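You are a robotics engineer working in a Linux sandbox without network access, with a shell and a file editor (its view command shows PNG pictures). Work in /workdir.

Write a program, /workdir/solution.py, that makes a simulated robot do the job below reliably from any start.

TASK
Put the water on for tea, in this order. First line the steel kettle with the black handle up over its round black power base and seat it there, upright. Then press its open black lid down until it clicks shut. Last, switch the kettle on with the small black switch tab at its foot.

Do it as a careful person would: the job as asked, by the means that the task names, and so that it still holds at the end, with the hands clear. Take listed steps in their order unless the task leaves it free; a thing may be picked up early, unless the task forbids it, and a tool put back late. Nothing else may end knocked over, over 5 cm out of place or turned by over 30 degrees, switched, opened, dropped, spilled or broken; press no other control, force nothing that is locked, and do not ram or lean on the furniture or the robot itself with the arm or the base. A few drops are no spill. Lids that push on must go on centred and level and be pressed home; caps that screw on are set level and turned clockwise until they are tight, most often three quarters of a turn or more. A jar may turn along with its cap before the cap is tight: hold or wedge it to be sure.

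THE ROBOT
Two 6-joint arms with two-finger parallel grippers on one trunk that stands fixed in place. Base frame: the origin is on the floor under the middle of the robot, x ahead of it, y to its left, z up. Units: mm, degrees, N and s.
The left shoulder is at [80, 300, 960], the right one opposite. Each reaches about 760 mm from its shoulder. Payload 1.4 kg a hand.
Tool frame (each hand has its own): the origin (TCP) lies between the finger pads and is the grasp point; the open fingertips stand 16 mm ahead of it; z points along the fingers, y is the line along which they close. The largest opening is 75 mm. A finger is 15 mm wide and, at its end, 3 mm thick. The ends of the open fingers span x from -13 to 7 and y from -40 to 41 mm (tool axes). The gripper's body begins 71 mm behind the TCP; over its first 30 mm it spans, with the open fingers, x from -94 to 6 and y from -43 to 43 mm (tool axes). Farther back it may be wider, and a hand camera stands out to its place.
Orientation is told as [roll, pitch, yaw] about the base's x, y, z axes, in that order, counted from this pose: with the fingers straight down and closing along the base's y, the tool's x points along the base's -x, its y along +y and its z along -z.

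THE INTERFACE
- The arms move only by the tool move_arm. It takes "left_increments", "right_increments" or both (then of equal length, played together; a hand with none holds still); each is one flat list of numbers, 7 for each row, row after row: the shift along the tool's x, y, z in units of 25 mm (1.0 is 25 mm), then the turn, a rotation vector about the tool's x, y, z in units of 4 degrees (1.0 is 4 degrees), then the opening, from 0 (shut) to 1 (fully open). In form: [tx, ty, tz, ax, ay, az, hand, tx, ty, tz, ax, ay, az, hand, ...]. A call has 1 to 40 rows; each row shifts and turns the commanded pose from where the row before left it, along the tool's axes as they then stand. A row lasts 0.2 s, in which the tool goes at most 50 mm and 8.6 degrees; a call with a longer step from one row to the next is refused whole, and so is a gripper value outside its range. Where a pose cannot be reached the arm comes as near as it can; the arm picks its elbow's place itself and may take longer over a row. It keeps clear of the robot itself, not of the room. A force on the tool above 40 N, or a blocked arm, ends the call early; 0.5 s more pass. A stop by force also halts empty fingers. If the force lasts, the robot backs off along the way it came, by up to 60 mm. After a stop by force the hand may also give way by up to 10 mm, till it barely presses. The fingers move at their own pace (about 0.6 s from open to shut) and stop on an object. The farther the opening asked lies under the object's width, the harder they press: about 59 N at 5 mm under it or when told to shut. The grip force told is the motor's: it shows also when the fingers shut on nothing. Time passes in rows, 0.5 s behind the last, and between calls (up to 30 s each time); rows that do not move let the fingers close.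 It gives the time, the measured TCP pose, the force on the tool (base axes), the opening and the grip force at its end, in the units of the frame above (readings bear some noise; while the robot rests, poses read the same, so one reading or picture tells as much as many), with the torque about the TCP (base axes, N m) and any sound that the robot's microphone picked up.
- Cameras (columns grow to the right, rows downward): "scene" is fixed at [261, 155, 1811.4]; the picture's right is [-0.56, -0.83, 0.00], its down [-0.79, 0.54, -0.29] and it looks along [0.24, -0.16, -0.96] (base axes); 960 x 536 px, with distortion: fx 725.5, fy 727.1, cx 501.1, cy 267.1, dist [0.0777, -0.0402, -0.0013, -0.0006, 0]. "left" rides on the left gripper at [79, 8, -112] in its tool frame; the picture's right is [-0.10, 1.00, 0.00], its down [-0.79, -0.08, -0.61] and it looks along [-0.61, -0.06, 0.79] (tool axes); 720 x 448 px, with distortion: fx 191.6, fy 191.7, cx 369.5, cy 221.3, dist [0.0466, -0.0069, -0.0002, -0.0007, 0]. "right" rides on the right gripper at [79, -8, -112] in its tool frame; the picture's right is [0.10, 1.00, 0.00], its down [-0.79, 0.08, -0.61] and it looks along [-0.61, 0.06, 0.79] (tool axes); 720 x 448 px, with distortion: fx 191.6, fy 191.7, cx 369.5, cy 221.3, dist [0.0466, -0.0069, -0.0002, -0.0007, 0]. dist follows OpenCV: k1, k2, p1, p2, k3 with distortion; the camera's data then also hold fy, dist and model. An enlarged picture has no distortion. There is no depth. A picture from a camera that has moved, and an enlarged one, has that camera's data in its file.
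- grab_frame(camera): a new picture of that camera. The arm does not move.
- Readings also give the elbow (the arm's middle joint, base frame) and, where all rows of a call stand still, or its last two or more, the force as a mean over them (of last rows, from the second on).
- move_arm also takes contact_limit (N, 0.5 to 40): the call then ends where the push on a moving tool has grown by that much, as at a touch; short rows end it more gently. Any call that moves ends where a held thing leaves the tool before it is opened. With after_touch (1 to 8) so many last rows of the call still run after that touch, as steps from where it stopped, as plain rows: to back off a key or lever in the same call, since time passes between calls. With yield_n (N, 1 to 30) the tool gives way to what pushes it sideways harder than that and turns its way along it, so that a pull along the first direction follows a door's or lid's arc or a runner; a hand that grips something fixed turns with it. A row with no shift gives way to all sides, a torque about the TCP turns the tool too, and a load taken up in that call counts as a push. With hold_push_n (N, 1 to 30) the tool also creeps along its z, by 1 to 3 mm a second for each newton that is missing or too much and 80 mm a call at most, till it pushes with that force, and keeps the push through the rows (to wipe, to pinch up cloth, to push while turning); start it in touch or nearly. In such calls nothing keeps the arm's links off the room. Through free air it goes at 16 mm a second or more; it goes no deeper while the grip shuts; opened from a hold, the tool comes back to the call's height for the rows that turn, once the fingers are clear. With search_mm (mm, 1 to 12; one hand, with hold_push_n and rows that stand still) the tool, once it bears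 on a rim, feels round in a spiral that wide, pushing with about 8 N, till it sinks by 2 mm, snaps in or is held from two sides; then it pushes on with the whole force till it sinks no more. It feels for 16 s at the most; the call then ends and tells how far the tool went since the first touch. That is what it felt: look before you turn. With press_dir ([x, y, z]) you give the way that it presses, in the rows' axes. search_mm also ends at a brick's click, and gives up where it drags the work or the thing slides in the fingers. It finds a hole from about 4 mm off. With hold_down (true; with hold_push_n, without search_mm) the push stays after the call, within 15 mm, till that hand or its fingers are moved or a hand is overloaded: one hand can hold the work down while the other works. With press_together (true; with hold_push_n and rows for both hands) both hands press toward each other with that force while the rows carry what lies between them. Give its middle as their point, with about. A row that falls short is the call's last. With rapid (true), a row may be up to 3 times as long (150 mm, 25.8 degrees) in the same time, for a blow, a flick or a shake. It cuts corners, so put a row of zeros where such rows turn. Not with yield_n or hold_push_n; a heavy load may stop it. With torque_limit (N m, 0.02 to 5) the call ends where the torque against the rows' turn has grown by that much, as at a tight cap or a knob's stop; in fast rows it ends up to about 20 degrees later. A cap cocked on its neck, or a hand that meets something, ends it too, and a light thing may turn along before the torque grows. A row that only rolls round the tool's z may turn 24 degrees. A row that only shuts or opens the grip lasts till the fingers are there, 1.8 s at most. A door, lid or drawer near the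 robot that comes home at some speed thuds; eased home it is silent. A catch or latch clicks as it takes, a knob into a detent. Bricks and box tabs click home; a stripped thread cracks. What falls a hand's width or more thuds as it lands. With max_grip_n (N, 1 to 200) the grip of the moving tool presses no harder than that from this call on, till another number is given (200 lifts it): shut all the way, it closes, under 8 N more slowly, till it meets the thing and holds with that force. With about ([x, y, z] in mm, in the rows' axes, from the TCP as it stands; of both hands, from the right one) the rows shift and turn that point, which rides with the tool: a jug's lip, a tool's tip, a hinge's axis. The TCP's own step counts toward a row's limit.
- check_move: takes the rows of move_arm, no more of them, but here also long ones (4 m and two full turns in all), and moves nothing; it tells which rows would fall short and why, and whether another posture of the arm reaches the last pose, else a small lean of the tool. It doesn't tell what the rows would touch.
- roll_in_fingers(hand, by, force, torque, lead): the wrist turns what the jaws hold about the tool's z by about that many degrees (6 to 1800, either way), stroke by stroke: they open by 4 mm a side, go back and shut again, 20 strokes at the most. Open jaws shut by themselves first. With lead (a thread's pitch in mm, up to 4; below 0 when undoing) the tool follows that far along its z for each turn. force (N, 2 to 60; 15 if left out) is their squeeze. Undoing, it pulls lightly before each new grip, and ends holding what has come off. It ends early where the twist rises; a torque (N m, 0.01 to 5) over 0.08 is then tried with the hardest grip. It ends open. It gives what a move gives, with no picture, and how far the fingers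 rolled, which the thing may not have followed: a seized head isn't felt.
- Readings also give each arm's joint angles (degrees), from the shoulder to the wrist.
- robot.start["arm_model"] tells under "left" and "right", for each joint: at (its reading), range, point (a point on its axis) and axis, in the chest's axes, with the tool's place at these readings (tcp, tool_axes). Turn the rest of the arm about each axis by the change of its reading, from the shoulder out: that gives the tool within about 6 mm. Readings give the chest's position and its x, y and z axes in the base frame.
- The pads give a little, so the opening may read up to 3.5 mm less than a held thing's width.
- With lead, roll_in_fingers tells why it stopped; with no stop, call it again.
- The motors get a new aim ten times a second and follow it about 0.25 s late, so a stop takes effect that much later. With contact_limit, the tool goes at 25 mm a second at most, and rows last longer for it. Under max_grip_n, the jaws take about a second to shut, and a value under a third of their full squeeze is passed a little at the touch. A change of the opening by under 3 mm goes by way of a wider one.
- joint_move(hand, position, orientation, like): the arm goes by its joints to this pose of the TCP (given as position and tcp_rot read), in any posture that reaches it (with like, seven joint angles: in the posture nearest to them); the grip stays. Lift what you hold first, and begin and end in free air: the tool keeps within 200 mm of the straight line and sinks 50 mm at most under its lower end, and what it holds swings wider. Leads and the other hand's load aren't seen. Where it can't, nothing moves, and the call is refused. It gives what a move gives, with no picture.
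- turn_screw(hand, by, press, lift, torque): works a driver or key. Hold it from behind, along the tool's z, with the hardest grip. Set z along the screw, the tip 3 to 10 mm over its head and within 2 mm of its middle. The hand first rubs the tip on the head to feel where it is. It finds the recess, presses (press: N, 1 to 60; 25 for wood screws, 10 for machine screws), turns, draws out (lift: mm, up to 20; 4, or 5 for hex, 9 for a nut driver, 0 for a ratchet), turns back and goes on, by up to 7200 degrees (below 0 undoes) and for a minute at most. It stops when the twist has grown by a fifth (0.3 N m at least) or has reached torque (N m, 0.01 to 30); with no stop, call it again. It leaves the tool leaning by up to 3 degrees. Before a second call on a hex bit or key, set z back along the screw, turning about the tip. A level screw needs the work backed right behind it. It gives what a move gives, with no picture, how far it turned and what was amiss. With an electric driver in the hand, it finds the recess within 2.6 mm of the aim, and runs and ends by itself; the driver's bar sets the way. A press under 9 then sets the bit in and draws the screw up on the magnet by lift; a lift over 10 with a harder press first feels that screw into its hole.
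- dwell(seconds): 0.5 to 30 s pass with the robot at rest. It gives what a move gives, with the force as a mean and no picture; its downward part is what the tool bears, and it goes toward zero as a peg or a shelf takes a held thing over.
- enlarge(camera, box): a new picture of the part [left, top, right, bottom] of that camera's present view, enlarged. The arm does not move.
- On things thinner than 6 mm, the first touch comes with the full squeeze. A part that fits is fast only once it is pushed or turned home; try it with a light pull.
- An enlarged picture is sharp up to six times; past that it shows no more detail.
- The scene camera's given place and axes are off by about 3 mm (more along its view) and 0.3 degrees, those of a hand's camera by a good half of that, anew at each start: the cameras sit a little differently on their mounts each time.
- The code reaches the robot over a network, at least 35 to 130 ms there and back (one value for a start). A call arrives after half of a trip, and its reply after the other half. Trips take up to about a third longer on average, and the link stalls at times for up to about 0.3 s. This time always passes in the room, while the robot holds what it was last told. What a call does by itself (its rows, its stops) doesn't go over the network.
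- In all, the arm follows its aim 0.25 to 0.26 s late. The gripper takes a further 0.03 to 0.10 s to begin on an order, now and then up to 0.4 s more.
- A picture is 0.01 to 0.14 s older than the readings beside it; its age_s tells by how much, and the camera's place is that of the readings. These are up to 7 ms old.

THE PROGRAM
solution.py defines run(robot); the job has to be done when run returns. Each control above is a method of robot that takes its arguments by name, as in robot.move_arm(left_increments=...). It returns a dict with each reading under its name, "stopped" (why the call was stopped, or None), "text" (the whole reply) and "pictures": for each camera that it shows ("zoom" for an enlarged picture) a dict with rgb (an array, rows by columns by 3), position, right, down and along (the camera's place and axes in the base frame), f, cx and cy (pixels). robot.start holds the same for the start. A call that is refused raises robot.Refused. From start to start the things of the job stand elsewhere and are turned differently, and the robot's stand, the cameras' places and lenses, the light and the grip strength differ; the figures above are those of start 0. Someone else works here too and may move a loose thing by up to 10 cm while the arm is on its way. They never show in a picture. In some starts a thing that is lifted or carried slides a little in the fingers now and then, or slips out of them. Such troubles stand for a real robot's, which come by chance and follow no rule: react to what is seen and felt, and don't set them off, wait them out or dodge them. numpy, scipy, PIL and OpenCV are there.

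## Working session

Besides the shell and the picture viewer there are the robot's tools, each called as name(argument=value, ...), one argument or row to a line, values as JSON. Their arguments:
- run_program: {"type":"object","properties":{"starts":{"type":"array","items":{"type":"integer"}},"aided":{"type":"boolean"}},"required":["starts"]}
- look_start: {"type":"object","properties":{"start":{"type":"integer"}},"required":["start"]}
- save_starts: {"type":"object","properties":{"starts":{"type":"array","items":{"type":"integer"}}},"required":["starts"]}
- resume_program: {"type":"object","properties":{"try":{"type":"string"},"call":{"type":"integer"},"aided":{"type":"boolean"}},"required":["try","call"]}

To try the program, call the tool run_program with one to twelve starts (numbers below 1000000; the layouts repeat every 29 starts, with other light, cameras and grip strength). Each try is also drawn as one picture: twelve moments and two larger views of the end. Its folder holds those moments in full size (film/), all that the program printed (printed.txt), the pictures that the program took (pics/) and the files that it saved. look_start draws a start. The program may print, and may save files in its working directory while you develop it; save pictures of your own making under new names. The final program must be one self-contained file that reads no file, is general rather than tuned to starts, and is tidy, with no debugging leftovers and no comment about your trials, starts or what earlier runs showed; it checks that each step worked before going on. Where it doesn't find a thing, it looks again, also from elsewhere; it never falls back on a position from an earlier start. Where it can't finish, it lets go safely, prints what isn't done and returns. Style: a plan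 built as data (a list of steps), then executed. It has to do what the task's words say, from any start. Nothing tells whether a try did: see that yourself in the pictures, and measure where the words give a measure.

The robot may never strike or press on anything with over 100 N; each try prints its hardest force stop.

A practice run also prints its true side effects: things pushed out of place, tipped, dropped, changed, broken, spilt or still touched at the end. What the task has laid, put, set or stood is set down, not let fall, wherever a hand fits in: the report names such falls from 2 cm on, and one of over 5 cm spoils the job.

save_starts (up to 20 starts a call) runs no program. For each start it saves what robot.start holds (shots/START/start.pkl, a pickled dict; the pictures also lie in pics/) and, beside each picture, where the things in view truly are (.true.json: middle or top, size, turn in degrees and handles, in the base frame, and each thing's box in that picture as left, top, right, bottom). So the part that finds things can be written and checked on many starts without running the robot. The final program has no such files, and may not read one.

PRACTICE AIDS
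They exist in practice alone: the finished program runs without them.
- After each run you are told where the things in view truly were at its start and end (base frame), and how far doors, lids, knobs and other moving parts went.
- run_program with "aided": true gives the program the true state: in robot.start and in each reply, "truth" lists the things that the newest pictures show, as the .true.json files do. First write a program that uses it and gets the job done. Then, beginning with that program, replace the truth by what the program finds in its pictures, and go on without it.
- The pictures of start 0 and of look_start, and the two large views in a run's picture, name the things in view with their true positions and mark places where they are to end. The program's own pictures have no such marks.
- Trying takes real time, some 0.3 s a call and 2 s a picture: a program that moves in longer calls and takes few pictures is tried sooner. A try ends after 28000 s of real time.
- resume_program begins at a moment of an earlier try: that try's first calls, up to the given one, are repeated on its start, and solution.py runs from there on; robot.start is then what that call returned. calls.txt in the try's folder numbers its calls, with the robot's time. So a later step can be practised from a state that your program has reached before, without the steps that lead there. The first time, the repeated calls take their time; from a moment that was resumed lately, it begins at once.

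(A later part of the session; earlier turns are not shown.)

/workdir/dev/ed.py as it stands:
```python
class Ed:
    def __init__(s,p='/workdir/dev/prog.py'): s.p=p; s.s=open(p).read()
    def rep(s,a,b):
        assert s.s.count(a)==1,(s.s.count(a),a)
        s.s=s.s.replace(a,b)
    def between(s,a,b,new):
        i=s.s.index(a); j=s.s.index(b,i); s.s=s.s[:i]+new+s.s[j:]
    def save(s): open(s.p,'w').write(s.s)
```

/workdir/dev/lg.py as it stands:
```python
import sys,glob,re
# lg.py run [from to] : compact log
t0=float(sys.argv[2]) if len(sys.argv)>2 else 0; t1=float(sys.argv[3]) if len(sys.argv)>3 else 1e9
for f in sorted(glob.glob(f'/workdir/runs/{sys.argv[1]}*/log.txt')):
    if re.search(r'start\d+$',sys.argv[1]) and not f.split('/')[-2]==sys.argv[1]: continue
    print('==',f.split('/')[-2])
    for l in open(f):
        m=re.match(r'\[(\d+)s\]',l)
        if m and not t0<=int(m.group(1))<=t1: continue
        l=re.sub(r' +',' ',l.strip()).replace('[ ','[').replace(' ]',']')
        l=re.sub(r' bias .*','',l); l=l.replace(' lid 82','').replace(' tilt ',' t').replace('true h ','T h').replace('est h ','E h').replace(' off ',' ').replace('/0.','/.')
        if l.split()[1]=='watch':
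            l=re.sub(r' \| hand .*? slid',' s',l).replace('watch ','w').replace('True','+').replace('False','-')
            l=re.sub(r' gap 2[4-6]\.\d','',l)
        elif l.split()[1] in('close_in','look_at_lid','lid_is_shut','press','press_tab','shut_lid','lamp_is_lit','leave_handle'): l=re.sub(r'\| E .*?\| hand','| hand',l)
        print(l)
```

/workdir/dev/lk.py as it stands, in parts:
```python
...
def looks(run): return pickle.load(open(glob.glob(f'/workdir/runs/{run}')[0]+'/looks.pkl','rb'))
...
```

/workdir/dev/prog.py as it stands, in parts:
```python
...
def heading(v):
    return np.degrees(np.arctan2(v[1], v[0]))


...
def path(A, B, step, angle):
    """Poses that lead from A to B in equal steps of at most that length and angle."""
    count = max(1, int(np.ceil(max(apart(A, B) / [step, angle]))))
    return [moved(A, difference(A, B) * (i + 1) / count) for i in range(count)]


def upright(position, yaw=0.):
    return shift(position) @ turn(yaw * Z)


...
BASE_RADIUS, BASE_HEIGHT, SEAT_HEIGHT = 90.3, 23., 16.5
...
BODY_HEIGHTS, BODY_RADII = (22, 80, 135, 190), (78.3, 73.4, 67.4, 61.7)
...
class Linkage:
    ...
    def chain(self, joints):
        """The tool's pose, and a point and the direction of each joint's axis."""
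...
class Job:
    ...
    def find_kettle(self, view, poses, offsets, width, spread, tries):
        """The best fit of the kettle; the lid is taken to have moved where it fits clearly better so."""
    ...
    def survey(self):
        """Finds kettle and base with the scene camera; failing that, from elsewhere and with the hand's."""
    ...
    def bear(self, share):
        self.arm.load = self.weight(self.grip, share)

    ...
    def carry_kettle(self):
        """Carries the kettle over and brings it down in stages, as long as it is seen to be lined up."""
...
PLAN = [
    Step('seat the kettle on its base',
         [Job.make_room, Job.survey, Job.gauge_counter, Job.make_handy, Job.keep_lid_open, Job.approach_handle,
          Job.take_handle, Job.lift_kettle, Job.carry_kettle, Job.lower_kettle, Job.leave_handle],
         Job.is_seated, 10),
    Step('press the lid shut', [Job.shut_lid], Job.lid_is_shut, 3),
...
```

```bash
cd /workdir; for s in 62 65 67; do python3 dev/lg.py 047_start$s 30 110 | grep -v close_in | cut -c1-200 | head -42; done
```

```text
== 047_start62
[34s] take_handle K98/.96 | T h-0 t0.0 [-190.2 -170.6] | E h10 t0.8/.0 [-190.9 -172.5] | hand [94.6 -1.7 177.7] slid [-1.4 1.3 -0.6] gap 25.6 F 58.1
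[34s] will loosen at 2
[38s] lift_kettle | T h14 t1.4 [-194.5 -167.2] | E h32 t1.0/.0 [-190.6 -170.2] | hand [95.4 -2.9 199.4] slid [-1.4 1.3 -0.6] gap 25.5 F 57.7
[38s] w+ K96/.95 K96/.84 b57/.63 | T h15 t1.4 [-194.7 -168.] | E h15 t1.3/.0 [-194.8 -168.2] s [-1.8 2.1 -0.8] F 57.7
[39s] w+ K96/.94 K106/.85 b56/.62 | T h45 t1.1 [-189.6 -168.4] | E h44 t1.1/.0 [-190.3 -168.9] s [-1.7 2.1 -0.7] F 58.6
[42s] reply ['stopped in row 1 (left hand): the arm was blocked; the commanded pose is now the measured one']
[42s] carry_kettle TROUBLE stopped in row 1 (left hand): the arm was blocked; the commanded pose is now the measured one | T h20 t16.0 [-251.8 -184.2] | E h44 t1.1/.0 [-190.3 -168.9] | hand [106. 0.5 
[42s] wK64/.60 K103/.91 K100/.93 | T h19 t15.8 [-252.2 -184.3] | E h21 t15.7/.0 [-252.4 -184.3] s [-1.6 18.3 5.6] gap 30.1 F 1.8
[45s] grip back 28.6
[46s] wK109/.93 K106/.97 | T h23 t15.6 [-253.8 -178.] | E h23 t15.6/.0 [-254.3 -178.6] s [-1.2 16.2 6.1] gap 28.4 F 57.4
[47s] wK111/.94 K107/.96 | T h36 t15.3 [-252.5 -179.1] | E h36 t15.5/.0 [-253.3 -179.4] s [-1.3 16.2 6.2] gap 28.4 F 58.0
[49s] wK106/.91 K99/.98 | T h40 t15.4 [-216.7 -167.1] | E h40 t15.5/.0 [-217.7 -167.2] s [-1.2 16.2 6.1] gap 28.4 F 57.7
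[51s] wK108/.92 K103/.92 | T h33 t17.0 [-192.7 -161.5] | E h34 t17.1/.0 [-193.3 -161.6] s [-1.3 16. 6.1] gap 28.4 F 57.6
[66s] set_down | T h-0 t0.1 [-210.1 -184.7] | E h21 t2.6/.0 [-180.4 -171.1] | hand [97. 0. 180.]
[69s] leave_handle K85/.92 | T h-0 t0.1 [-210.1 -184.7] | hand [164.3 -64.2 200.2]
[69s] put_down | T h-0 t0.1 [-210.1 -184.7] | E h21 t2.6/.0 [-180.4 -171.1] | hand [164.3 -64.2 200.2]
[71s] let_go | T h-0 t0.1 [-210.1 -184.7] | E h21 t2.6/.0 [-180.4 -171.1] | hand [164.3 -64.3 199.8]
[71s] survey K124/.88 b50/.56 | T h-0 t0.1 [-210.1 -184.7] | E h9 t0.8/.0 [-211.2 -188.] | hand [164.3 -64.3 199.8]
[71s] is_seated False | T h-0 t0.1 [-210.1 -184.7] | E h9 t0.8/.0 [-211.2 -188.] | hand [150.3 -54.3 195.6]
[73s] survey K125/.88 b55/.61 | T h-0 t0.1 [-210.1 -184.7] | E h9 t0.8/.0 [-211.4 -188.9] | hand [150.3 -54.3 195.6]
[76s] survey K128/.90 b58/.64 | T h-0 t0.1 [-210.1 -184.7] | E h8 t0.7/.0 [-211.4 -189.] | hand [190.9 -119.5 402.6]
[79s] approach | T h-0 t0.1 [-210.1 -184.7] | E h8 t0.7/.0 [-211.4 -189.] | hand [164.6 -66. 192.8] grasp [0] q [53. 1. 159. -57. 110. 83.]
[93s] take_handle K97/.96 | T h0 t0.2 [-211.2 -185.4] | E h8 t0.7/.0 [-211.4 -189.] | hand [95.3 -2.5 177.7] slid [-1.2 1.4 -1.5] gap 25.5 F 57.6
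[96s] lift_kettle | T h13 t1.3 [-216.9 -181.5] | E h28 t1.2/.0 [-212.2 -184.5] | hand [95.5 -5.2 197.8] slid [-1.2 1.4 -1.5] gap 25.3 F 58.3
[96s] w- K98/.96 K112/.90 b44/.49 B21/.23 | T h14 t1.5 [-216.6 -181.3] | E h16 t1.5/.0 [-217.2 -185.4] s [-1.5 1.9 -1.6] F 58.3
[98s] w- K99/.95 K111/.84 b43/.48 B34/.38 | T h39 t0.2 [-215.8 -181.2] | E h39 t0.3/.0 [-216.4 -185.1] s [-1.4 2. -1.6] F 58.3
[101s] w- K96/.93 K97/.84 b45/.50 B21/.23 | T h37 t0.2 [-186.8 -154.1] | E h37 t0.4/.0 [-187.2 -157.6] s [-1.6 1.9 -1.6] F 58.5
[103s] w- K94/.93 K101/.93 b42/.47 B43/.48 | T h39 t0.4 [-158.7 -129.7] | E h40 t0.3/.0 [-159.4 -134.4] s [-1.5 1.9 -1.6] F 58.2
[105s] w- K95/.92 K109/.99 b37/.49 B33/.46 | T h38 t0.2 [-131.9 -109.] | E h39 t0.2/.0 [-132.6 -112.9] s [-1.5 1.9 -1.6] F 57.8
[107s] w+ K95/.90 K110/.98 b34/.53 | T h35 t0.3 [-107.1 -86.4] | E h37 t0.4/.0 [-107.9 -87.5] s [-1.4 2. -1.6] F 58.1
[108s] w+ K93/.88 K110/.98 b31/.56 | T h38 t0.3 [-79.1 -64.9] | E h40 t0.4/.0 [-79.8 -66.2] s [-1.5 2. -1.6] F 58.3
[110s] w+ K92/.87 K112/.98 b29/.67 | T h36 t0.1 [-53.7 -43.4] | E h38 t0.2/.0 [-53.6 -45.5] s [-1.4 2. -1.7] F 57.8
== 047_start65
[32s] take_handle K90/.85 | T h-0 t0.2 [-168.8 -163.8] | E h6 t0.6/.0 [-166.7 -166.2] | hand [94.4 -2.6 178.6] slid [-1.4 1.7 -1.5] gap 26.0 F 54.6
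[32s] will loosen at 11
[36s] lift_kettle | T h9 t1.8 [-174.4 -160.7] | E h23 t0.9/.0 [-167.4 -165.9] | hand [95.5 -2.7 195.2] slid [-1.4 1.7 -1.5] gap 25.9 F 55.3
[36s] w+ K86/.83 K106/.98 b61/.68 | T h11 t1.7 [-173.4 -161.5] | E h11 t1.4/.0 [-173.1 -162.3] s [-1.8 2.4 -2.] F 55.3
[37s] w+ K91/.86 K72/.97 b64/.71 | T h40 t0.5 [-172.3 -162.7] | E h41 t1.0/.0 [-172. -163.9] s [-1.8 2.9 -1.9] F 54.8
[39s] w+ K93/.91 K108/.97 b63/.70 | T h33 t0.8 [-146.9 -135.2] | E h32 t0.3/.0 [-146.4 -135.9] s [-2.2 3. -2.2] F 55.4
[41s] w+ K88/.89 K98/.93 b48/.67 | T h44 t1.2 [-118.7 -115.3] | E h43 t1.3/.0 [-118.6 -116.] s [-2.1 2.6 -1.9] F 55.3
[43s] w+ K91/.91 K107/1.00 b46/.73 | T h37 t0.5 [-94.9 -91.3] | E h37 t0.2/.0 [-95.1 -91.8] s [-2. 2.8 -1.9] F 54.9
[45s] w+ K92/.95 K100/.94 b43/.80 | T h35 t0.8 [-72.4 -67.7] | E h36 t0.4/.0 [-72.6 -67.7] s [-1.9 2.8 -2.] F 54.4
[46s] w+ K93/.93 K94/.90 b38/.78 | T h40 t0.8 [-49. -44.5] | E h41 t0.4/.0 [-49.1 -44.5] s [-2.1 3. -2.] F 54.9
[48s] w+ K89/.87 K90/.92 B25/.96 | T h39 t0.4 [-25. -23.3] | E h40 t0.4/.2 [-25.5 -23.1] s [-2. 3.1 -2.] F 55.0
[51s] w+ K89/.86 K90/.95 B37/.90 | T h38 t0.5 [0.6 -0.4] | E h39 t0.4/.1 [0.7 0.] s [-1.9 3. -2.1] F 54.7
[53s] w+ K89/.86 K93/.92 B37/.86 | T h20 t1.2 [-3.3 0.3] | E h21 t0.8/.1 [-2.1 0.9] s [-1.8 2.9 -2.] F 54.0
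[53s] carry_kettle | T h20 t1.2 [-3.3 0.3] | E h21 t0.8/.1 [-2.1 0.9] | hand [94.1 -2.3 178.8] slid [-1.8 2.9 -2.] gap 25.9 F 54.0
[56s] reply ['stopped in row 1 (left hand): the arm was blocked; the commanded pose is now the measured one']
[56s] set_down TROUBLE stopped in row 1 (left hand): the arm was blocked; the commanded pose is now the measured one | T h16 t0.2 [1.2 -3.1] | E h16 t0.1/.1 [0.2 -0.] | hand [94.8 -1.8 167.9] slid [-1
[56s] wK91/.88 K91/.96 | T h16 t0.2 [1.2 -3.1] | E h16 t0.3/.1 [2.3 -2.8] s [-2.6 3.4 0.] F 11.0
[59s] grip back 26.2
[60s] wK90/.87 K91/.94 | T h24 t1.2 [-3.6 -0.4] | E h24 t1.5/.1 [-3.6 -0.2] s [-2.4 3.6 0.2] F 53.0
[61s] wK91/.86 K92/.94 | T h38 t1.3 [-1.7 -1.6] | E h39 t1.1/.1 [-1.2 -1.4] s [-2.4 3.6 0.2] F 52.9
[63s] wK94/.89 K91/.94 | T h38 t1.1 [-23.1 -23.2] | E h36 t1.2/.1 [-22.6 -23.4] s [-2.4 3.6 0.1] F 53.6
[65s] wK93/.92 K97/.92 | T h36 t1.4 [-45.5 -45.3] | E h36 t1.5/.1 [-44.3 -44.4] s [-2.4 3.7 0.1] F 52.6
[67s] wK93/.91 K103/.96 | T h37 t1.5 [-66.8 -66.9] | E h38 t1.5/.1 [-65.1 -66.3] s [-2.3 3.5 0.3] F 53.1
[69s] wK91/.90 K112/1.00 | T h39 t1.2 [-89.7 -89.5] | E h39 t1.2/.1 [-87.7 -89.5] s [-2.5 3.5 0.2] F 53.3
[71s] wK87/.89 K104/.95 | T h31 t0.9 [-116.8 -115.3] | E h29 t0.9/.1 [-114.9 -114.7] s [-2.4 3.5 0.3] F 53.6
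[73s] wK93/.90 K107/.98 | T h23 t0.8 [-139.3 -139.9] | E h22 t1.1/.1 [-138.3 -139.8] s [-2.6 3.8 0.2] F 53.3
[74s] wK88/.83 K79/1.00 | T h15 t0.2 [-167.2 -163.5] | E h14 t0.7/.1 [-165. -163.5] s [-2.3 3.6 0.3] F 53.8
[82s] set_down | T h-0 t0.0 [-167.8 -162.6] | E h-5 t0.8/.1 [-168.7 -160.7] | hand [94.9 -3.7 178.4]
[86s] leave_handle K83/.82 | T h-0 t0.0 [-167.8 -162.6] | hand [164.2 -65.8 197.1]
[86s] put_down | T h-0 t0.0 [-167.8 -162.6] | E h-5 t0.8/.1 [-168.7 -160.7] | hand [164.2 -65.8 197.1]
[88s] let_go | T h-0 t0.0 [-167.8 -162.6] | E h-5 t0.8/.1 [-168.7 -160.7] | hand [164. -65.3 196.8]
[88s] survey K108/.83 b74/.82 | T h-0 t0.0 [-167.8 -162.6] | E h2 t0.4/.0 [-167.1 -164.2] | hand [164. -65.3 196.8]
[88s] is_seated False | T h-0 t0.0 [-167.8 -162.6] | E h2 t0.4/.0 [-167.1 -164.2] | hand [164.9 -73.1 188.5]
[90s] survey K110/.85 b78/.87 | T h-0 t0.0 [-167.8 -162.6] | E h2 t0.4/.0 [-167.3 -164.3] | hand [164.9 -73.1 188.5]
[93s] survey K83/.83 b76/.84 | T h-0 t0.0 [-167.8 -162.6] | E h6 t0.6/.0 [-166.7 -164.] | hand [219. -39.6 413.9]
[96s] approach | T h-0 t0.0 [-167.8 -162.6] | E h6 t0.6/.0 [-166.7 -164.] | hand [164.1 -65.5 195.2] grasp [0] q [12. 31. 109. -21. 23. 52.]
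[109s] take_handle K91/.86 | T h-0 t0.2 [-169.2 -161.8] | E h6 t0.6/.0 [-166.7 -164.] | hand [94. -2.8 178.9] slid [-1.6 1.7 -1.3] gap 25.9 F 53.2
== 047_start67
[30s] take_handle K98/.95 | T h-0 t0.1 [-121.1 -215.5] | E h-1 t0.1/.0 [-120.5 -214.3] | hand [95.5 -1. 178.8] slid [-1.2 1.5 -1.] gap 26.0 F 51.9
[30s] will loosen at 10
[33s] lift_kettle | T h8 t1.9 [-127.8 -210.5] | E h13 t2.0/.0 [-124.6 -206.6] | hand [94.2 -3.6 192.] slid [-1.2 1.5 -1.] gap 25.9 F 52.7
[33s] w+ K98/.93 K107/.97 b66/.73 | T h8 t2.0 [-127.9 -210.3] | E h8 t2.1/.0 [-127.3 -209.8] s [-1.9 2.8 -1.1] F 52.7
[35s] w+ K98/.92 K110/.98 b68/.76 | T h42 t0.7 [-126.6 -205.7] | E h42 t0.8/.0 [-126.6 -204.8] s [-1.9 2.8 -1.1] F 51.8
[36s] w+ K97/.92 K103/.98 b52/.58 | T h33 t1.6 [-111.2 -166.9] | E h32 t1.6/.0 [-111. -166.4] s [-1.8 2.9 -1.1] F 51.7
[38s] w+ K97/.90 K91/.98 b43/.62 | T h40 t0.3 [-92.2 -136.2] | E h42 t0.5/.0 [-92.2 -135.5] s [-1.8 2.8 -1.2] F 51.6
[39s] w+ K95/.88 K80/.99 b37/.64 | T h37 t0.6 [-72.6 -108.1] | E h38 t0.1/.0 [-73.7 -108.3] s [-1.9 2.9 -1.2] F 51.8
[41s] w+ K94/.87 K83/.93 b35/.73 | T h40 t0.9 [-52.9 -80.4] | E h41 t0.4/.0 [-54.1 -80.4] s [-1.9 2.9 -1.2] F 52.4
[42s] w+ K95/.89 K105/.95 b31/.79 | T h37 t0.3 [-36.6 -54.] | E h37 t1.1/.0 [-33. -53.3] s [-1.9 2.9 -1.2] F 51.8
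[44s] w+ K98/.92 K104/.94 B23/.92 | T h46 t0.8 [-14.1 -27.7] | E h42 t1.8/.9 [-12.4 -26.1] s [-1.9 3. -1.2] F 52.3
[46s] w+ K98/.93 K101/.92 B36/.90 | T h40 t1.4 [-2.2 -0.6] | E h39 t1.0/.2 [0.5 -1.8] s [-1.9 3. -1.1] F 52.7
[48s] w+ K99/.93 K103/.96 B38/.86 | T h28 t0.4 [-3. -2.5] | E h27 t0.4/.5 [-1.4 -1.9] s [-1.9 3.1 -1.] F 51.9
[48s] carry_kettle | T h28 t0.4 [-3. -2.5] | E h27 t0.4/.5 [-1.4 -1.9] | hand [94.8 -1.1 179.1] slid [-1.9 3.1 -1.] gap 25.9 F 51.9
[50s] reply ['stopped in row 1 (left hand): the arm was blocked; the commanded pose is now the measured one']
[50s] set_down TROUBLE stopped in row 1 (left hand): the arm was blocked; the commanded pose is now the measured one | T h16 t0.3 [-1.4 -1.7] | E h27 t0.4/.5 [-1.4 -1.9] | hand [95.4 -5.5 164.4] slid 
[50s] wK97/.93 K97/.92 | T h16 t0.1 [-1.4 -1.4] | E h17 t0.1/.5 [-4.4 -1.9] s [-5.2 3.7 -1.7] gap 28.3 F 1.5
[52s] grip back 25.6
[53s] wK97/.94 K100/.94 | T h33 t1.0 [-4.3 -1.6] | E h32 t0.4/.5 [-4.4 -1.6] s [-4.7 2.5 -0.6] F 47.9
[55s] wK96/.90 K113/.96 | T h33 t1.5 [-23.6 -41.8] | E h30 t0.5/.5 [-21.9 -41.5] s [-4.5 2.7 -0.6] F 48.1
[56s] wK96/.91 K111/.95 | T h40 t2.0 [-26.4 -40.6] | E h38 t1.0/.5 [-25.1 -40.1] s [-4.5 2.6 -0.6] F 47.3
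[58s] wK96/.90 K106/.95 | T h43 t1.4 [-41.7 -69.6] | E h43 t0.9/.5 [-42.1 -70.4] s [-4.5 2.6 -0.6] F 47.8
[60s] wK98/.92 K84/.87 | T h42 t1.3 [-58. -99.4] | E h48 t1.5/.5 [-64.2 -100.7] s [-4.6 2.6 -0.5] F 47.6
[62s] wK98/.92 K79/.98 | T h39 t1.6 [-75.8 -126.8] | E h43 t1.9/.5 [-81.8 -128.4] s [-4.5 2.6 -0.5] F 48.3
[63s] wK97/.93 K85/.98 | T h24 t1.5 [-93. -155.1] | E h27 t2.0/.5 [-98.6 -156.4] s [-4.5 2.6 -0.6] F 48.3
[65s] wK97/.93 K102/.98 | T h16 t1.2 [-107.7 -183.5] | E h19 t1.3/.5 [-112.4 -184.9] s [-4.6 2.6 -0.5] F 47.9
[66s] wK100/.95 K106/.98 | T h15 t0.7 [-117.9 -216.1] | E h18 t0.6/.5 [-122.3 -216.9] s [-4.6 2.5 -0.5] F 47.9
[75s] set_down | T h0 t0.1 [-117. -214.9] | E h0 t0.1/.5 [-122.7 -217.7] | hand [96.3 -4.6 180.3]
[77s] leave_handle K99/.96 | T h0 t0.1 [-117. -214.9] | hand [165.5 -64.4 198.2]
[77s] put_down | T h0 t0.1 [-117. -214.9] | E h0 t0.1/.5 [-122.7 -217.7] | hand [165.5 -64.4 198.2]
[80s] let_go | T h0 t0.1 [-117. -214.9] | E h0 t0.1/.5 [-122.7 -217.7] | hand [165.4 -64.5 197.8]
[80s] survey K175/1.00 b61/.68 | T h0 t0.1 [-117. -214.9] | E h-1 t0.1/.0 [-117.5 -215.3] | hand [165.4 -64.5 197.8]
[80s] is_seated False | T h0 t0.1 [-117. -214.9] | E h-1 t0.1/.0 [-117.5 -215.3] | hand [152.1 -58. 190.1]
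[81s] survey K175/1.00 b59/.66 | T h0 t0.1 [-117. -214.9] | E h-1 t0.1/.0 [-117.1 -214.9] | hand [152.1 -58. 190.1]
[84s] survey K140/1.00 b66/.73 | T h0 t0.1 [-117. -214.9] | E h-2 t0.2/.0 [-116.9 -214.9] | hand [142.6 -128.6 437.1]
[87s] approach | T h0 t0.1 [-117. -214.9] | E h-2 t0.2/.0 [-116.9 -214.9] | hand [164.4 -65.6 195.6] grasp [0] q [62. 23. 125. -33. 154. 101.]
[98s] take_handle K100/.96 | T h0 t0.1 [-117.6 -215.1] | E h-2 t0.2/.0 [-116.9 -214.9] | hand [95.5 -1.5 179.4] slid [-0.5 0.9 -0.7] gap 26.3 F 52.1
[101s] lift_kettle | T h8 t2.2 [-124.9 -209.1] | E h12 t2.3/.0 [-121.8 -204.9] | hand [93.7 -5.3 192.1] slid [-0.5 0.9 -0.7] gap 25.7 F 52.3
[101s] w+ K99/.93 K106/.98 b61/.68 | T h9 t1.9 [-124.8 -209.9] | E h9 t2.0/.0 [-124.7 -209.6] s [-1.4 2.5 -0.7] F 52.3
[103s] w+ K99/.93 K107/.97 b65/.72 | T h40 t0.6 [-123.8 -206.2] | E h40 t0.6/.0 [-124.4 -206.] s [-1.3 2.5 -0.7] F 52.2
[105s] w+ K97/.91 K103/.98 b50/.56 | T h33 t1.1 [-107.3 -168.9] | E h34 t1.3/.0 [-108.2 -168.4] s [-1.3 2.6 -0.8] F 51.9
```

```bash
cd /workdir; grep -n " 11[1-7]\.[0-9]" runs/046_start68/calls.txt | cut -c1-170 | head -20; head -5 runs/046_start68/calls.txt | cut -c1-200; ls shots; ls dev; ls runs/046_start68
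```

```text
136:136 111.7 s joint_move
137:137 111.8 s grab_frame
138:138 112.1 s enlarge
139:139 113.2 s joint_move
140:140 113.2 s grab_frame
141:141 114.0 s enlarge
142:142 114.3 s grab_frame
143:143 114.6 s enlarge
144:144 115.7 s joint_move
145:145 115.8 s grab_frame
146:146 116.0 s enlarge
147:147 117.1 s joint_move
148:148 117.1 s grab_frame
149:149 117.4 s enlarge
1 1.1 s joint_move
2 1.2 s grab_frame
3 13.1 s joint_move
4 14.1 s joint_move
5 15.0 s joint_move
0
1
10
11
12
13
14
15
16
17
18
19
2
3
4
5
6
7
8
9
__pycache__
an1.py
an2.py
an3.py
b1.py
ba.py
cal.pkl
cb.py
clear.py
debug.py
ed.py
exp1.py
exp2.py
exp3.py
fr.py
geo.py
hand.py
hz.py
lg.py
lg.sh
lib.py
lk.py
lx.sh
mk.sh
model.json
montage.py
mp.py
p1.py
p2.py
prog.py
prog_v1.py
prog_v2.py
prog_v3.py
prog_v4.py
reach.py
reach2.py
reach3.py
side.py
sm.py
t1.py
t10.py
t11.py
t12.py
t2.py
t20.py
t21.py
t22.py
t23.py
t24.py
t25.py
t3.py
t4.py
t5.py
t6.py
t7.py
t8.py
t9.py
tab.py
vision.py
calls.txt
film
film.png
joints.txt
log.txt
looks.pkl
pics
printed.txt
solution.py
```

```bash
cd /workdir; python3 - <<'E'
import sys; sys.path.insert(0,'dev')
from ed import Ed
e=Ed()
e.rep("""            self.counter, self.free_place = self.kettle[2, 3], self.kettle
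            self.survey()
""","""            self.counter = self.kettle[2, 3]
            self.survey()
            self.free_place = self.standing(0.)
""")
e.rep("""            self.free_place = self.kettle

""","""            self.picked_from = self.free_place = self.standing(0.)

""") if 0 else None
e.rep("""        if self.gap_to_base() > BASE_RADIUS + BODY_RADII[0]:
            self.free_place = self.kettle
""","""        if self.gap_to_base() > BASE_RADIUS + BODY_RADII[0]:
            self.free_place = self.standing(0.)
""")
e.rep("""            before = upright([*self.kettle[:2, 3], self.counter + height], heading(self.kettle[:3, 0]))
            found = self.find_kettle(view, [before], lattice""","""            found = self.find_kettle(view, [self.standing(height)], lattice""")
e.rep("""        self.kettle = upright([*self.kettle[:2, 3], self.counter + SEAT_HEIGHT], heading(self.kettle[:3, 0]))
""","""        self.kettle = self.standing(SEAT_HEIGHT)
""")
e.rep("""    def gap_to_base(self):""","""    def standing(self, height):
        \"\"\"The kettle where it is, but upright and at that height over the counter.\"\"\"
        return upright([*self.kettle[:2, 3], self.counter + height], heading(self.kettle[:3, 0]))

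    def gap_to_base(self):""")
e.save()
E
cat > dev/exp4.py <<'E'

# experiment: go on from a recorded slip
SRC,T0,LAYOUT='046_start68',113.2,10
class _R:
    def __init__(s,r):
        s._r=r; s.start={**pickle.load(open(f'/workdir/shots/{LAYOUT}/start.pkl','rb')),**{k:v for k,v in r.start.items() if k!='pictures'}}
        s.start['pictures']={'scene':_LOOKS[0]['pic']|{'rgb':cv2.imdecode(_LOOKS[0]['pic']['rgb'],1)}}
    def __getattr__(s,n): return getattr(s._r,n)
_LOOKS=pickle.load(open(f'/workdir/runs/{SRC}/looks.pkl','rb'))
def _restore(j):
    if hasattr(j,'restored'): return
    j.restored=True
    L=[l for l in _LOOKS if l['t']>=T0-.05][0]
    for k,v in L['state'].items(): setattr(j,k,v)
    home=[l for l in _LOOKS if l['state']['picked_from'] is not None][0]['state']['picked_from']
    j.counter=762.; j.free_place=upright([*home[:2,3],j.counter],heading(home[:3,0])); j.base=upright([*j.base[:2,3],j.counter])
    row=[l.split() for l in open(f'/workdir/runs/{SRC}/joints.txt') if abs(float(l.split()[1])-T0)<.06][0]; v=np.array(row[3:],float).reshape(5,6)
    j.arm.command=j.arm.linkage.chain(v[1])[0]; j.arm.bias=v[4]; j.arm.opening=0.; j.bear(1.)
    j.carry_kettle()
PLAN[0].moves.insert(0,_restore)
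_run2=run
def run(robot): _run2(_R(robot))
E
cat dev/prog.py dev/debug.py dev/exp4.py > solution.py
```

```text
(no output)
```

resume_program(
  try="046_start68",
  call=139,
  aided=true,
)

```text
start 68: the program ran to its end; ended at 421 s after 328 calls; force stops 0; side effects: none; picture: runs/048_start68/film.png
truly, at the start (base frame, mm): kettle middle [541.0, -17.0, 858.0], turned 178.0 degrees; kettle base top [747.0, 161.0, 777.0], turned 68.0 degrees; kettle lid middle [519.0, -16.0, 1016.0], turned to 81.8 degrees (shut 0.0, open 82.0); kettle switch middle [520.0, 81.0, 782.0], turned to 0.0 degrees (shut 0.0, open 14.0); gym card middle [682.0, -132.0, 761.0], turned -130.0 degrees; library card middle [735.0, -185.0, 761.0], turned -135.0 degrees; kettle base middle [747.0, 161.0, 771.0], turned 158.0 degrees
truly, at the end (base frame, mm): kettle middle [720.0, 141.0, 874.0], turned -146.0 degrees; kettle lid middle [743.0, 157.0, 975.0], turned to -0.0 degrees (shut 0.0, open 82.0); kettle switch middle [647.0, 207.0, 789.0], turned to 14.0 degrees (shut 0.0, open 14.0); kettle base middle [746.0, 161.0, 771.0], turned 158.0 degrees; card shredder middle [834.0, -85.0, 860.0], turned -45.0 degrees
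truly, parts that move: kettle lid turns from 0 (shut) to 82 (open) degrees: 81.8 at the start, -0 to 82 on the way, -0 at the end; kettle switch turns from 0 (shut) to 14 (open) degrees: 0 at the start, 0 to 14 on the way, 14 at the end; card shredder power button slides from 0 (shut) to 2 (open) mm: -0 at the start, -0 to -0 on the way, -0 at the end; drive dock erase button slides from 0 (shut) to 2 (open) mm: -0 at the start, -0 to -0 on the way, -0 at the end
While trying to seat the kettle on its base: the kettle has slid in the fingers.
While trying to seat the kettle on its base: the kettle has slid in the fingers.
The kettle is on its base, shut and switched on.
```

```bash
cd /workdir; python3 dev/lg.py 048_start68 0 500 | grep -v close_in | cut -c1-190 | head -110
```

```text
== 048_start68
[113s] carry_kettle TROUBLE the kettle has slid in the fingers K48/.51 K82/.88 K46/.43 | T h53 t30.8 [-59.8 -63.9] lid -0 | E h59 t12.0/.0 [-13.8 -27.8] | hand [101.1 -2.5 163.8] slid [-2.5 
[113s] wK24/.30 K51/.89 K107/1.00 LID=0 | T h53 t30.7 [-59.4 -63.9] lid -0 | E h45 t30.1/.0 [-56. -63.2] s [-6.2 37.9 -1.] gap 35.0 F 5.8
[116s] wK54/.98 K106/.99 | T h64 t32.2 [-67.5 -62.3] lid -0 | E h56 t31.6/.0 [-63.9 -62.7] s [-5.8 38.2 -2.2] gap 28.9 F 59.9
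[118s] wK54/.98 K102/.97 | T h87 t31.9 [-63.5 -63.2] lid -0 | E h80 t31.2/.0 [-60.2 -62.8] s [-5.6 38.3 -2.3] gap 28.9 F 60.0
[119s] wK50/.91 K103/.99 | T h92 t33.7 [-83.6 -88.2] lid -0 | E h85 t32.9/.0 [-79.5 -87.7] s [-5.7 38.2 -2.3] gap 28.9 F 60.1
[121s] wK37/.67 K33/.58 K43/.50 K22/.27 | T h87 t37.7 [-112.1 -99.4] lid -0 | E h83 t35.0/.0 [-95.8 -113.2] s [-7.9 38. -4.3] gap 30.9 F 5.7
[124s] wK21/.41 K36/.62 K25/.53 K110/.97 | T h94 t38.6 [-127.9 -120.4] lid -0 | E h86 t38.4/.0 [-125.3 -120.9] s [-2.6 35.7 -21.] F 59.6
[128s] wK37/.66 K39/.66 K39/.67 K102/.93 | T h84 t36.9 [-138.1 -149.5] lid -0 | E h77 t36.5/.0 [-135.2 -149.8] s [-2.7 34.1 -21.3] F 59.9
[131s] wK38/.68 K50/.81 K82/.92 | T h75 t35.7 [-149.5 -174.7] lid -0 | E h58 t37.6/.0 [-148.3 -176.9] s [-3.9 41.6 -24.4] F 59.5
[133s] wK54/.84 K95/.93 | T h76 t37.8 [-148.4 -188.6] lid -0 | E h69 t37.2/.0 [-144.9 -189.2] s [-4. 41.6 -24.5] F 60.6
[135s] wK46/.73 K64/.86 K101/.93 | T h68 t39.1 [-142.4 -215.6] lid -0 | E h61 t38.4/.0 [-138.8 -216.1] s [-10.4 36. -37.5] F 59.1
[137s] wK66/.82 K99/.91 | T h49 t31.5 [-146.1 -205.1] lid -0 | E h43 t30.9/.0 [-143.1 -205.4] s [-11.4 35.1 -37.4] F 60.0
[139s] wK69/.87 K98/.84 | T h63 t31.4 [-143.2 -206.5] lid -0 | E h57 t30.6/.0 [-139.9 -206.8] s [-11.5 35.2 -37.6] F 60.2
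[140s] wK66/.87 K84/.80 | T h53 t25.7 [-162.5 -197.5] lid -0 | E h49 t25.3/.0 [-159.9 -198.1] s [-8.9 37.6 -32.8] F 59.6
[142s] wK62/.85 K71/.82 | T h40 t17.7 [-166.1 -189.1] lid -0 | E h40 t17.3/.0 [-163.5 -188.8] s [-7.9 38.3 -31.1] F 60.0
[143s] wK69/.91 K86/.83 | T h59 t23.8 [-157.3 -198.1] lid -0 | E h56 t23.3/.0 [-154. -199.1] s [-6.9 40.5 -29.8] F 60.0
[145s] wK63/.88 K90/.83 | T h64 t32.5 [-158.2 -206.5] lid -0 | E h60 t32.0/.0 [-155.7 -206.4] s [-6.8 40.5 -29.8] F 60.2
[147s] wK64/.80 K64/.80 K64/.80 K101/.92 | T h66 t39.4 [-145.6 -219.6] lid -0 | E h60 t38.7/.0 [-142.4 -220.2] s [-10.5 36.4 -37.] F 60.6
[150s] wK67/.84 K97/.90 | T h43 t32.8 [-153.3 -207.2] lid -0 | E h38 t32.2/.0 [-150.2 -206.8] s [-10.9 36.2 -37.2] F 60.5
[152s] wK66/.86 K99/.85 | T h65 t32.1 [-147.6 -209.1] lid -0 | E h59 t31.5/.0 [-144.5 -209.4] s [-11.1 36.3 -37.1] F 59.5
[153s] wK59/.86 K92/.87 | T h56 t25.6 [-161.6 -201.4] lid -0 | E h51 t24.9/.0 [-157.9 -201.8] s [-10.1 37.5 -35.2] F 59.8
[165s] set_down | T h-0 t0.2 [-173.6 -196.6] lid -0 | E h-1 t0.2/.0 [-162.2 -202.9] | hand [118.6 -14.9 169.4]
[172s] leave_handle K62/.77 K63/.78 K64/.79 | T h-0 t0.2 [-173.6 -196.6] lid -0 | hand [165.2 -65.2 197.3]
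[172s] put_down | T h-0 t0.2 [-173.6 -196.6] lid -0 | E h-1 t0.2/.0 [-162.2 -202.9] | hand [165.2 -65.2 197.3]
[175s] let_go | T h-0 t0.2 [-173.6 -196.6] lid -0 | E h-1 t0.2/.0 [-162.2 -202.9] | hand [165.3 -64.8 197.4]
[175s] survey K96/.95 b76/.84 | T h-0 t0.2 [-173.6 -196.6] lid -0 | E h2 t0.2/.0 [-173.5 -199.8] | hand [165.3 -64.8 197.4]
[175s] is_seated False | T h-0 t0.2 [-173.6 -196.6] lid -0 | E h2 t0.2/.0 [-173.5 -199.8] | hand [165.2 -61.7 199.7]
[176s] survey K98/.95 b73/.81 | T h-0 t0.2 [-173.6 -196.6] lid -0 | E h2 t0.2/.0 [-173.6 -199.9] | hand [165.2 -61.7 199.7]
[210s] lift_lid K115/.82 K55/.71 K55/.71 K55/.73 | T h-0 t0.2 [-173.6 -196.6] | E h2 t0.2/.0 [-173.6 -199.9] | hand [153.1 -67.1 271.4]
[210s] survey K125/.98 b73/.81 | T h-0 t0.2 [-173.6 -196.6] | E h3 t0.2/.0 [-173.9 -199.7] | hand [153.1 -67.1 271.4]
[217s] survey K125/.98 b76/.84 | T h-0 t0.2 [-173.6 -196.6] | E h3 t0.2/.0 [-174. -199.7] | hand [211.4 -103. 413.2]
[219s] approach | T h-0 t0.2 [-173.6 -196.6] | E h3 t0.2/.0 [-174. -199.7] | hand [155.1 -78.7 200.1] grasp [0] q [23. 11. 146. -56. 66. 75.]
[229s] take_handle K94/.94 | T h0 t0.3 [-173.7 -197.5] | E h3 t0.2/.0 [-174. -199.7] | hand [95. -1.2 178.1] slid [-1.5 1.8 -0.7] gap 25.6 F 59.3
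[232s] lift_kettle | T h11 t1.5 [-180.9 -195.6] | E h23 t0.2/.0 [-174. -198.7] | hand [96.1 -1.3 197.8] slid [-1.5 1.8 -0.7] gap 25.5 F 60.3
[232s] w+ K98/.95 K95/.94 b61/.68 | T h13 t1.0 [-178.5 -196.2] | E h14 t1.0/.0 [-178.8 -199.9] s [-1.6 2.2 -0.7] F 60.3
[234s] w+ K96/.91 K100/.92 b57/.63 | T h47 t1.5 [-173.3 -198.] | E h45 t1.2/.0 [-174.1 -201.1] s [-1.6 2.3 -0.8] F 60.2
[235s] w+ K98/.95 K82/.96 b64/.71 | T h38 t0.3 [-153.3 -172.1] | E h38 t0.4/.0 [-153.8 -174.4] s [-1.6 2.3 -0.8] F 60.2
[237s] w+ K97/.95 K68/.94 b58/.64 | T h35 t0.1 [-130.6 -144.2] | E h36 t0.1/.0 [-131.4 -147.5] s [-1.6 2.3 -0.9] F 59.5
[238s] w+ K97/.95 K99/.92 b46/.61 | T h38 t0.2 [-108.2 -121.2] | E h37 t0.2/.0 [-108.9 -123.] s [-1.6 2.3 -0.9] F 59.9
[240s] carry_kettle TROUBLE the kettle has slid in the fingers K50/.51 K85/.84 K22/.32 | T h39 t32.6 [-161. -123.6] lid -0 | E h45 t14.1/.0 [-117.4 -102.2] | hand [102. 0.1 175.] slid [2.8 2
[240s] wTROUBLE the hand does not see the kettle where it was K21/.33 K27/.46 K44/.47 | T h39 t32.6 [-161. -123.6] lid -0 | E h45 t14.1/.0 [-117.4 -102.2] s [2.8 20.6 3.1] gap 37.1 F 7.4
[244s] wTROUBLE the hand does not see the kettle where it was K23/.29 K24/.38 K49/.52 | T h41 t33.2 [-167.8 -121.2] lid -0 | E h49 t14.8/.0 [-122.3 -99.3] s [2.8 20.6 3.1] gap 28.2 F 59.6
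[247s] wTROUBLE the hand does not see the kettle where it was K17/.20 K27/.63 K29/.34 | T h43 t35.4 [-187.5 -143.3] lid -0 | E h50 t16.9/.0 [-138.7 -124.7] s [2.8 20.6 3.1] gap 28.1 F 60.0
[250s] wTROUBLE the hand does not see the kettle where it was K13/.14 K20/.45 K24/.39 | T h47 t38.5 [-202.1 -163.] lid -0 | E h52 t17.5/.0 [-146.7 -148.3] s [2.8 20.6 3.1] gap 27.0 F 59.9
[253s] wTROUBLE the hand does not see the kettle where it was K14/.15 K15/.34 K31/.47 | T h47 t39.2 [-207.6 -175.7] lid -0 | E h51 t18.3/.0 [-152.2 -166.4] s [2.8 20.6 3.1] gap 27.0 F 59.6
[256s] wTROUBLE the hand does not see the kettle where it was K22/.22 K18/.44 K30/.46 | T h47 t39.9 [-211.6 -186.2] lid -0 | E h51 t18.6/.0 [-154.6 -178.4] s [2.8 20.6 3.1] gap 27.0 F 60.4
[259s] wTROUBLE the hand does not see the kettle where it was K18/.18 K16/.38 K27/.42 | T h48 t40.4 [-216.1 -196.9] lid -0 | E h50 t19.3/.0 [-159.8 -191.5] s [2.8 20.6 3.1] gap 27.0 F 60.3
[262s] wTROUBLE the hand does not see the kettle where it was K19/.27 K17/.39 K27/.44 | T h49 t41.0 [-219.4 -199.1] lid -0 | E h50 t19.6/.0 [-163. -195.6] s [2.8 20.6 3.1] gap 27.0 F 59.6
[282s] set_down | T h12 t9.6 [-230.8 -215.1] lid -0 | E h65 t11.4/.0 [-138.3 -216.6] | hand [97. 0. 180.]
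[282s] leave_handle TROUBLE the hand does not see the kettle where it was K17/.16 K30/.45 K22/.24 | T h12 t9.4 [-230.4 -214.8] lid -0 | hand [97. 0. 180.]
[282s] put_down TROUBLE the hand does not see the kettle where it was | T h12 t9.4 [-230.4 -214.8] lid -0 | E h65 t11.4/.0 [-138.3 -216.6] | hand [97. 0. 180.]
[288s] let_go | T h-0 t0.1 [-230.6 -215.8] lid -0 | E h65 t11.4/.0 [-138.3 -216.6] | hand [171. -61.4 198.3]
[288s] survey K24/.23 K137/.90 b71/.79 | T h-0 t0.1 [-230.6 -215.8] lid -0 | E h-9 t1.3/.0 [-230.7 -219.4] | hand [171. -61.4 198.3]
[288s] is_seated False | T h-0 t0.1 [-230.6 -215.8] lid -0 | E h-9 t1.3/.0 [-230.7 -219.4] | hand [89.5 -99.2 240.9]
[299s] survey K108/.98 LID=0 b69/.77 | T h-0 t0.1 [-230.6 -215.8] lid -0 | E h3 t0.1/.0 [-230.6 -218.9] | hand [89.5 -99.2 240.9]
[328s] lift_lid K118/.81 K58/.85 | T h-0 t0.2 [-230.8 -216.3] | E h3 t0.1/.0 [-230.6 -218.9] | hand [162.5 -56.5 259.3]
[328s] survey K140/.92 b78/.87 | T h-0 t0.2 [-230.8 -216.3] | E h2 t0.3/.0 [-230.8 -219.] | hand [162.5 -56.5 259.3]
[336s] survey K141/.93 b71/.79 | T h-0 t0.2 [-230.8 -216.3] | E h2 t0.3/.0 [-231. -218.9] | hand [190.6 -126.7 416.5]
[338s] approach | T h-0 t0.2 [-230.8 -216.3] | E h2 t0.3/.0 [-231. -218.9] | hand [162.8 -72.6 193.9] grasp [0] q [53. 6. 152. -56. 112. 84.]
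[347s] take_handle K99/.97 | T h0 t0.1 [-231. -216.3] | E h2 t0.3/.0 [-231. -218.9] | hand [95. -1.3 178.2] slid [-1.2 0.8 -0.8] gap 25.5 F 59.8
[350s] lift_kettle | T h13 t1.1 [-235.7 -214.2] | E h23 t0.6/.0 [-229.8 -216.6] | hand [94.6 -0.6 198.8] slid [-1.2 0.8 -0.8] gap 25.0 F 59.5
[350s] w+ K97/.97 K123/.93 b62/.69 | T h15 t1.3 [-234.8 -215.9] | E h14 t1.2/.0 [-235. -218.8] s [-1.6 1.3 -0.9] F 59.5
[351s] w+ K96/.95 K125/.93 b63/.70 | T h42 t0.4 [-231.9 -214.8] | E h40 t0.3/.0 [-232.6 -217.8] s [-1.4 1.5 -0.9] F 59.6
[353s] w+ K96/.94 K121/.95 b64/.71 | T h38 t0.2 [-207.2 -187.6] | E h37 t0.4/.0 [-207.9 -190.5] s [-1.4 1.4 -1.] F 60.1
[354s] w+ K97/.94 K99/.93 b64/.71 | T h34 t0.4 [-183.4 -162.8] | E h34 t0.5/.0 [-183.4 -165.4] s [-1.3 1.4 -1.] F 59.9
[356s] w+ K97/.93 K63/.91 b59/.66 | T h37 t0.5 [-157. -138.4] | E h38 t0.2/.0 [-155.7 -140.6] s [-1.3 1.4 -1.] F 60.0
[357s] w+ K97/.93 K99/.93 b46/.56 | T h38 t0.3 [-129.8 -115.5] | E h37 t0.2/.0 [-130.1 -117.9] s [-1.3 1.4 -1.1] F 60.3
[358s] w+ K94/.91 K100/.98 b45/.66 | T h41 t0.4 [-103.1 -93.] | E h40 t0.2/.0 [-103.4 -94.8] s [-1.4 1.5 -0.9] F 60.4
[360s] w+ K95/.90 K110/.98 b39/.64 | T h38 t0.3 [-77.7 -69.6] | E h35 t0.2/.0 [-78.1 -69.9] s [-1.3 1.4 -1.] F 59.9
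[361s] w+ K95/.91 K111/.99 b40/.71 | T h41 t0.4 [-51.3 -48.3] | E h38 t0.4/.0 [-51. -48.2] s [-1.4 1.5 -0.9] F 60.0
[363s] w+ K97/.93 K105/.97 B21/.91 | T h42 t0.3 [-25.8 -23.9] | E h40 t0.1/.6 [-25.1 -25.1] s [-1.4 1.4 -1.1] F 60.4
[365s] w+ K97/.97 K87/.92 B36/.88 | T h40 t0.6 [-1.1 1.7] | E h40 t0.4/.3 [-1. -0.7] s [-1.2 1.5 -1.] F 59.8
[366s] w+ K98/.97 K81/.92 B39/.87 | T h21 t1.2 [-3.1 2.8] | E h20 t1.4/.5 [-2.2 3.1] s [-1.3 1.5 -0.9] F 60.1
[368s] w+ K98/.97 K94/.99 B40/.98 | T h24 t0.5 [-1.7 0.1] | E h22 t1.0/.3 [-1.3 -0.1] s [-1.4 1.5 -0.8] F 60.0
[368s] carry_kettle | T h24 t0.5 [-1.7 0.1] | E h22 t1.0/.3 [-1.3 -0.1] | hand [94.8 -1.6 178.6] slid [-1.4 1.5 -0.8] gap 25.0 F 60.0
[376s] set_down | T h16 t0.1 [0. -2.3] | E h7 t1.1/.3 [-3.1 -0.] | hand [94.8 -1.6 178.6]
[378s] leave_handle K94/.98 | T h16 t0.1 [0. -2.3] | hand [163.7 -62.8 196.7]
[378s] is_seated True K98/.98 K130/.99 B42/.93 | T h16 t0.1 [0. -2.3] | E h17 t0.0/.7 [0.2 -1.2] | hand [163.4 -64.1 196.4]
[391s] reply ['heard: click']
[400s] press | T h16 t0.1 [0. -2.3] lid -0 | hand [-10.8 -5.8 255.8]
[402s] shut_lid | T h16 t0.1 [0. -2.3] lid -0 | hand [127.8 -6.1 306.9]
[402s] lid_is_shut True K134/.99 LID=0 | T h16 t0.1 [0. -2.3] lid -0 | hand [125. -7.8 308.2]
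[417s] reply ['heard: click']
[419s] press | T h16 t0.1 [0. -2.3] lid -0 | hand [63.8 -108.9 57.9]
[419s] press_tab | T h16 t0.1 [0. -2.3] lid -0 | hand [63.8 -108.9 57.9]
[419s] lamp_is_lit True K66/.93 | T h16 t0.1 [0. -2.3] lid -0 | hand [63.7 -109.1 57.7]
[421s] real 508 cpu 84
```

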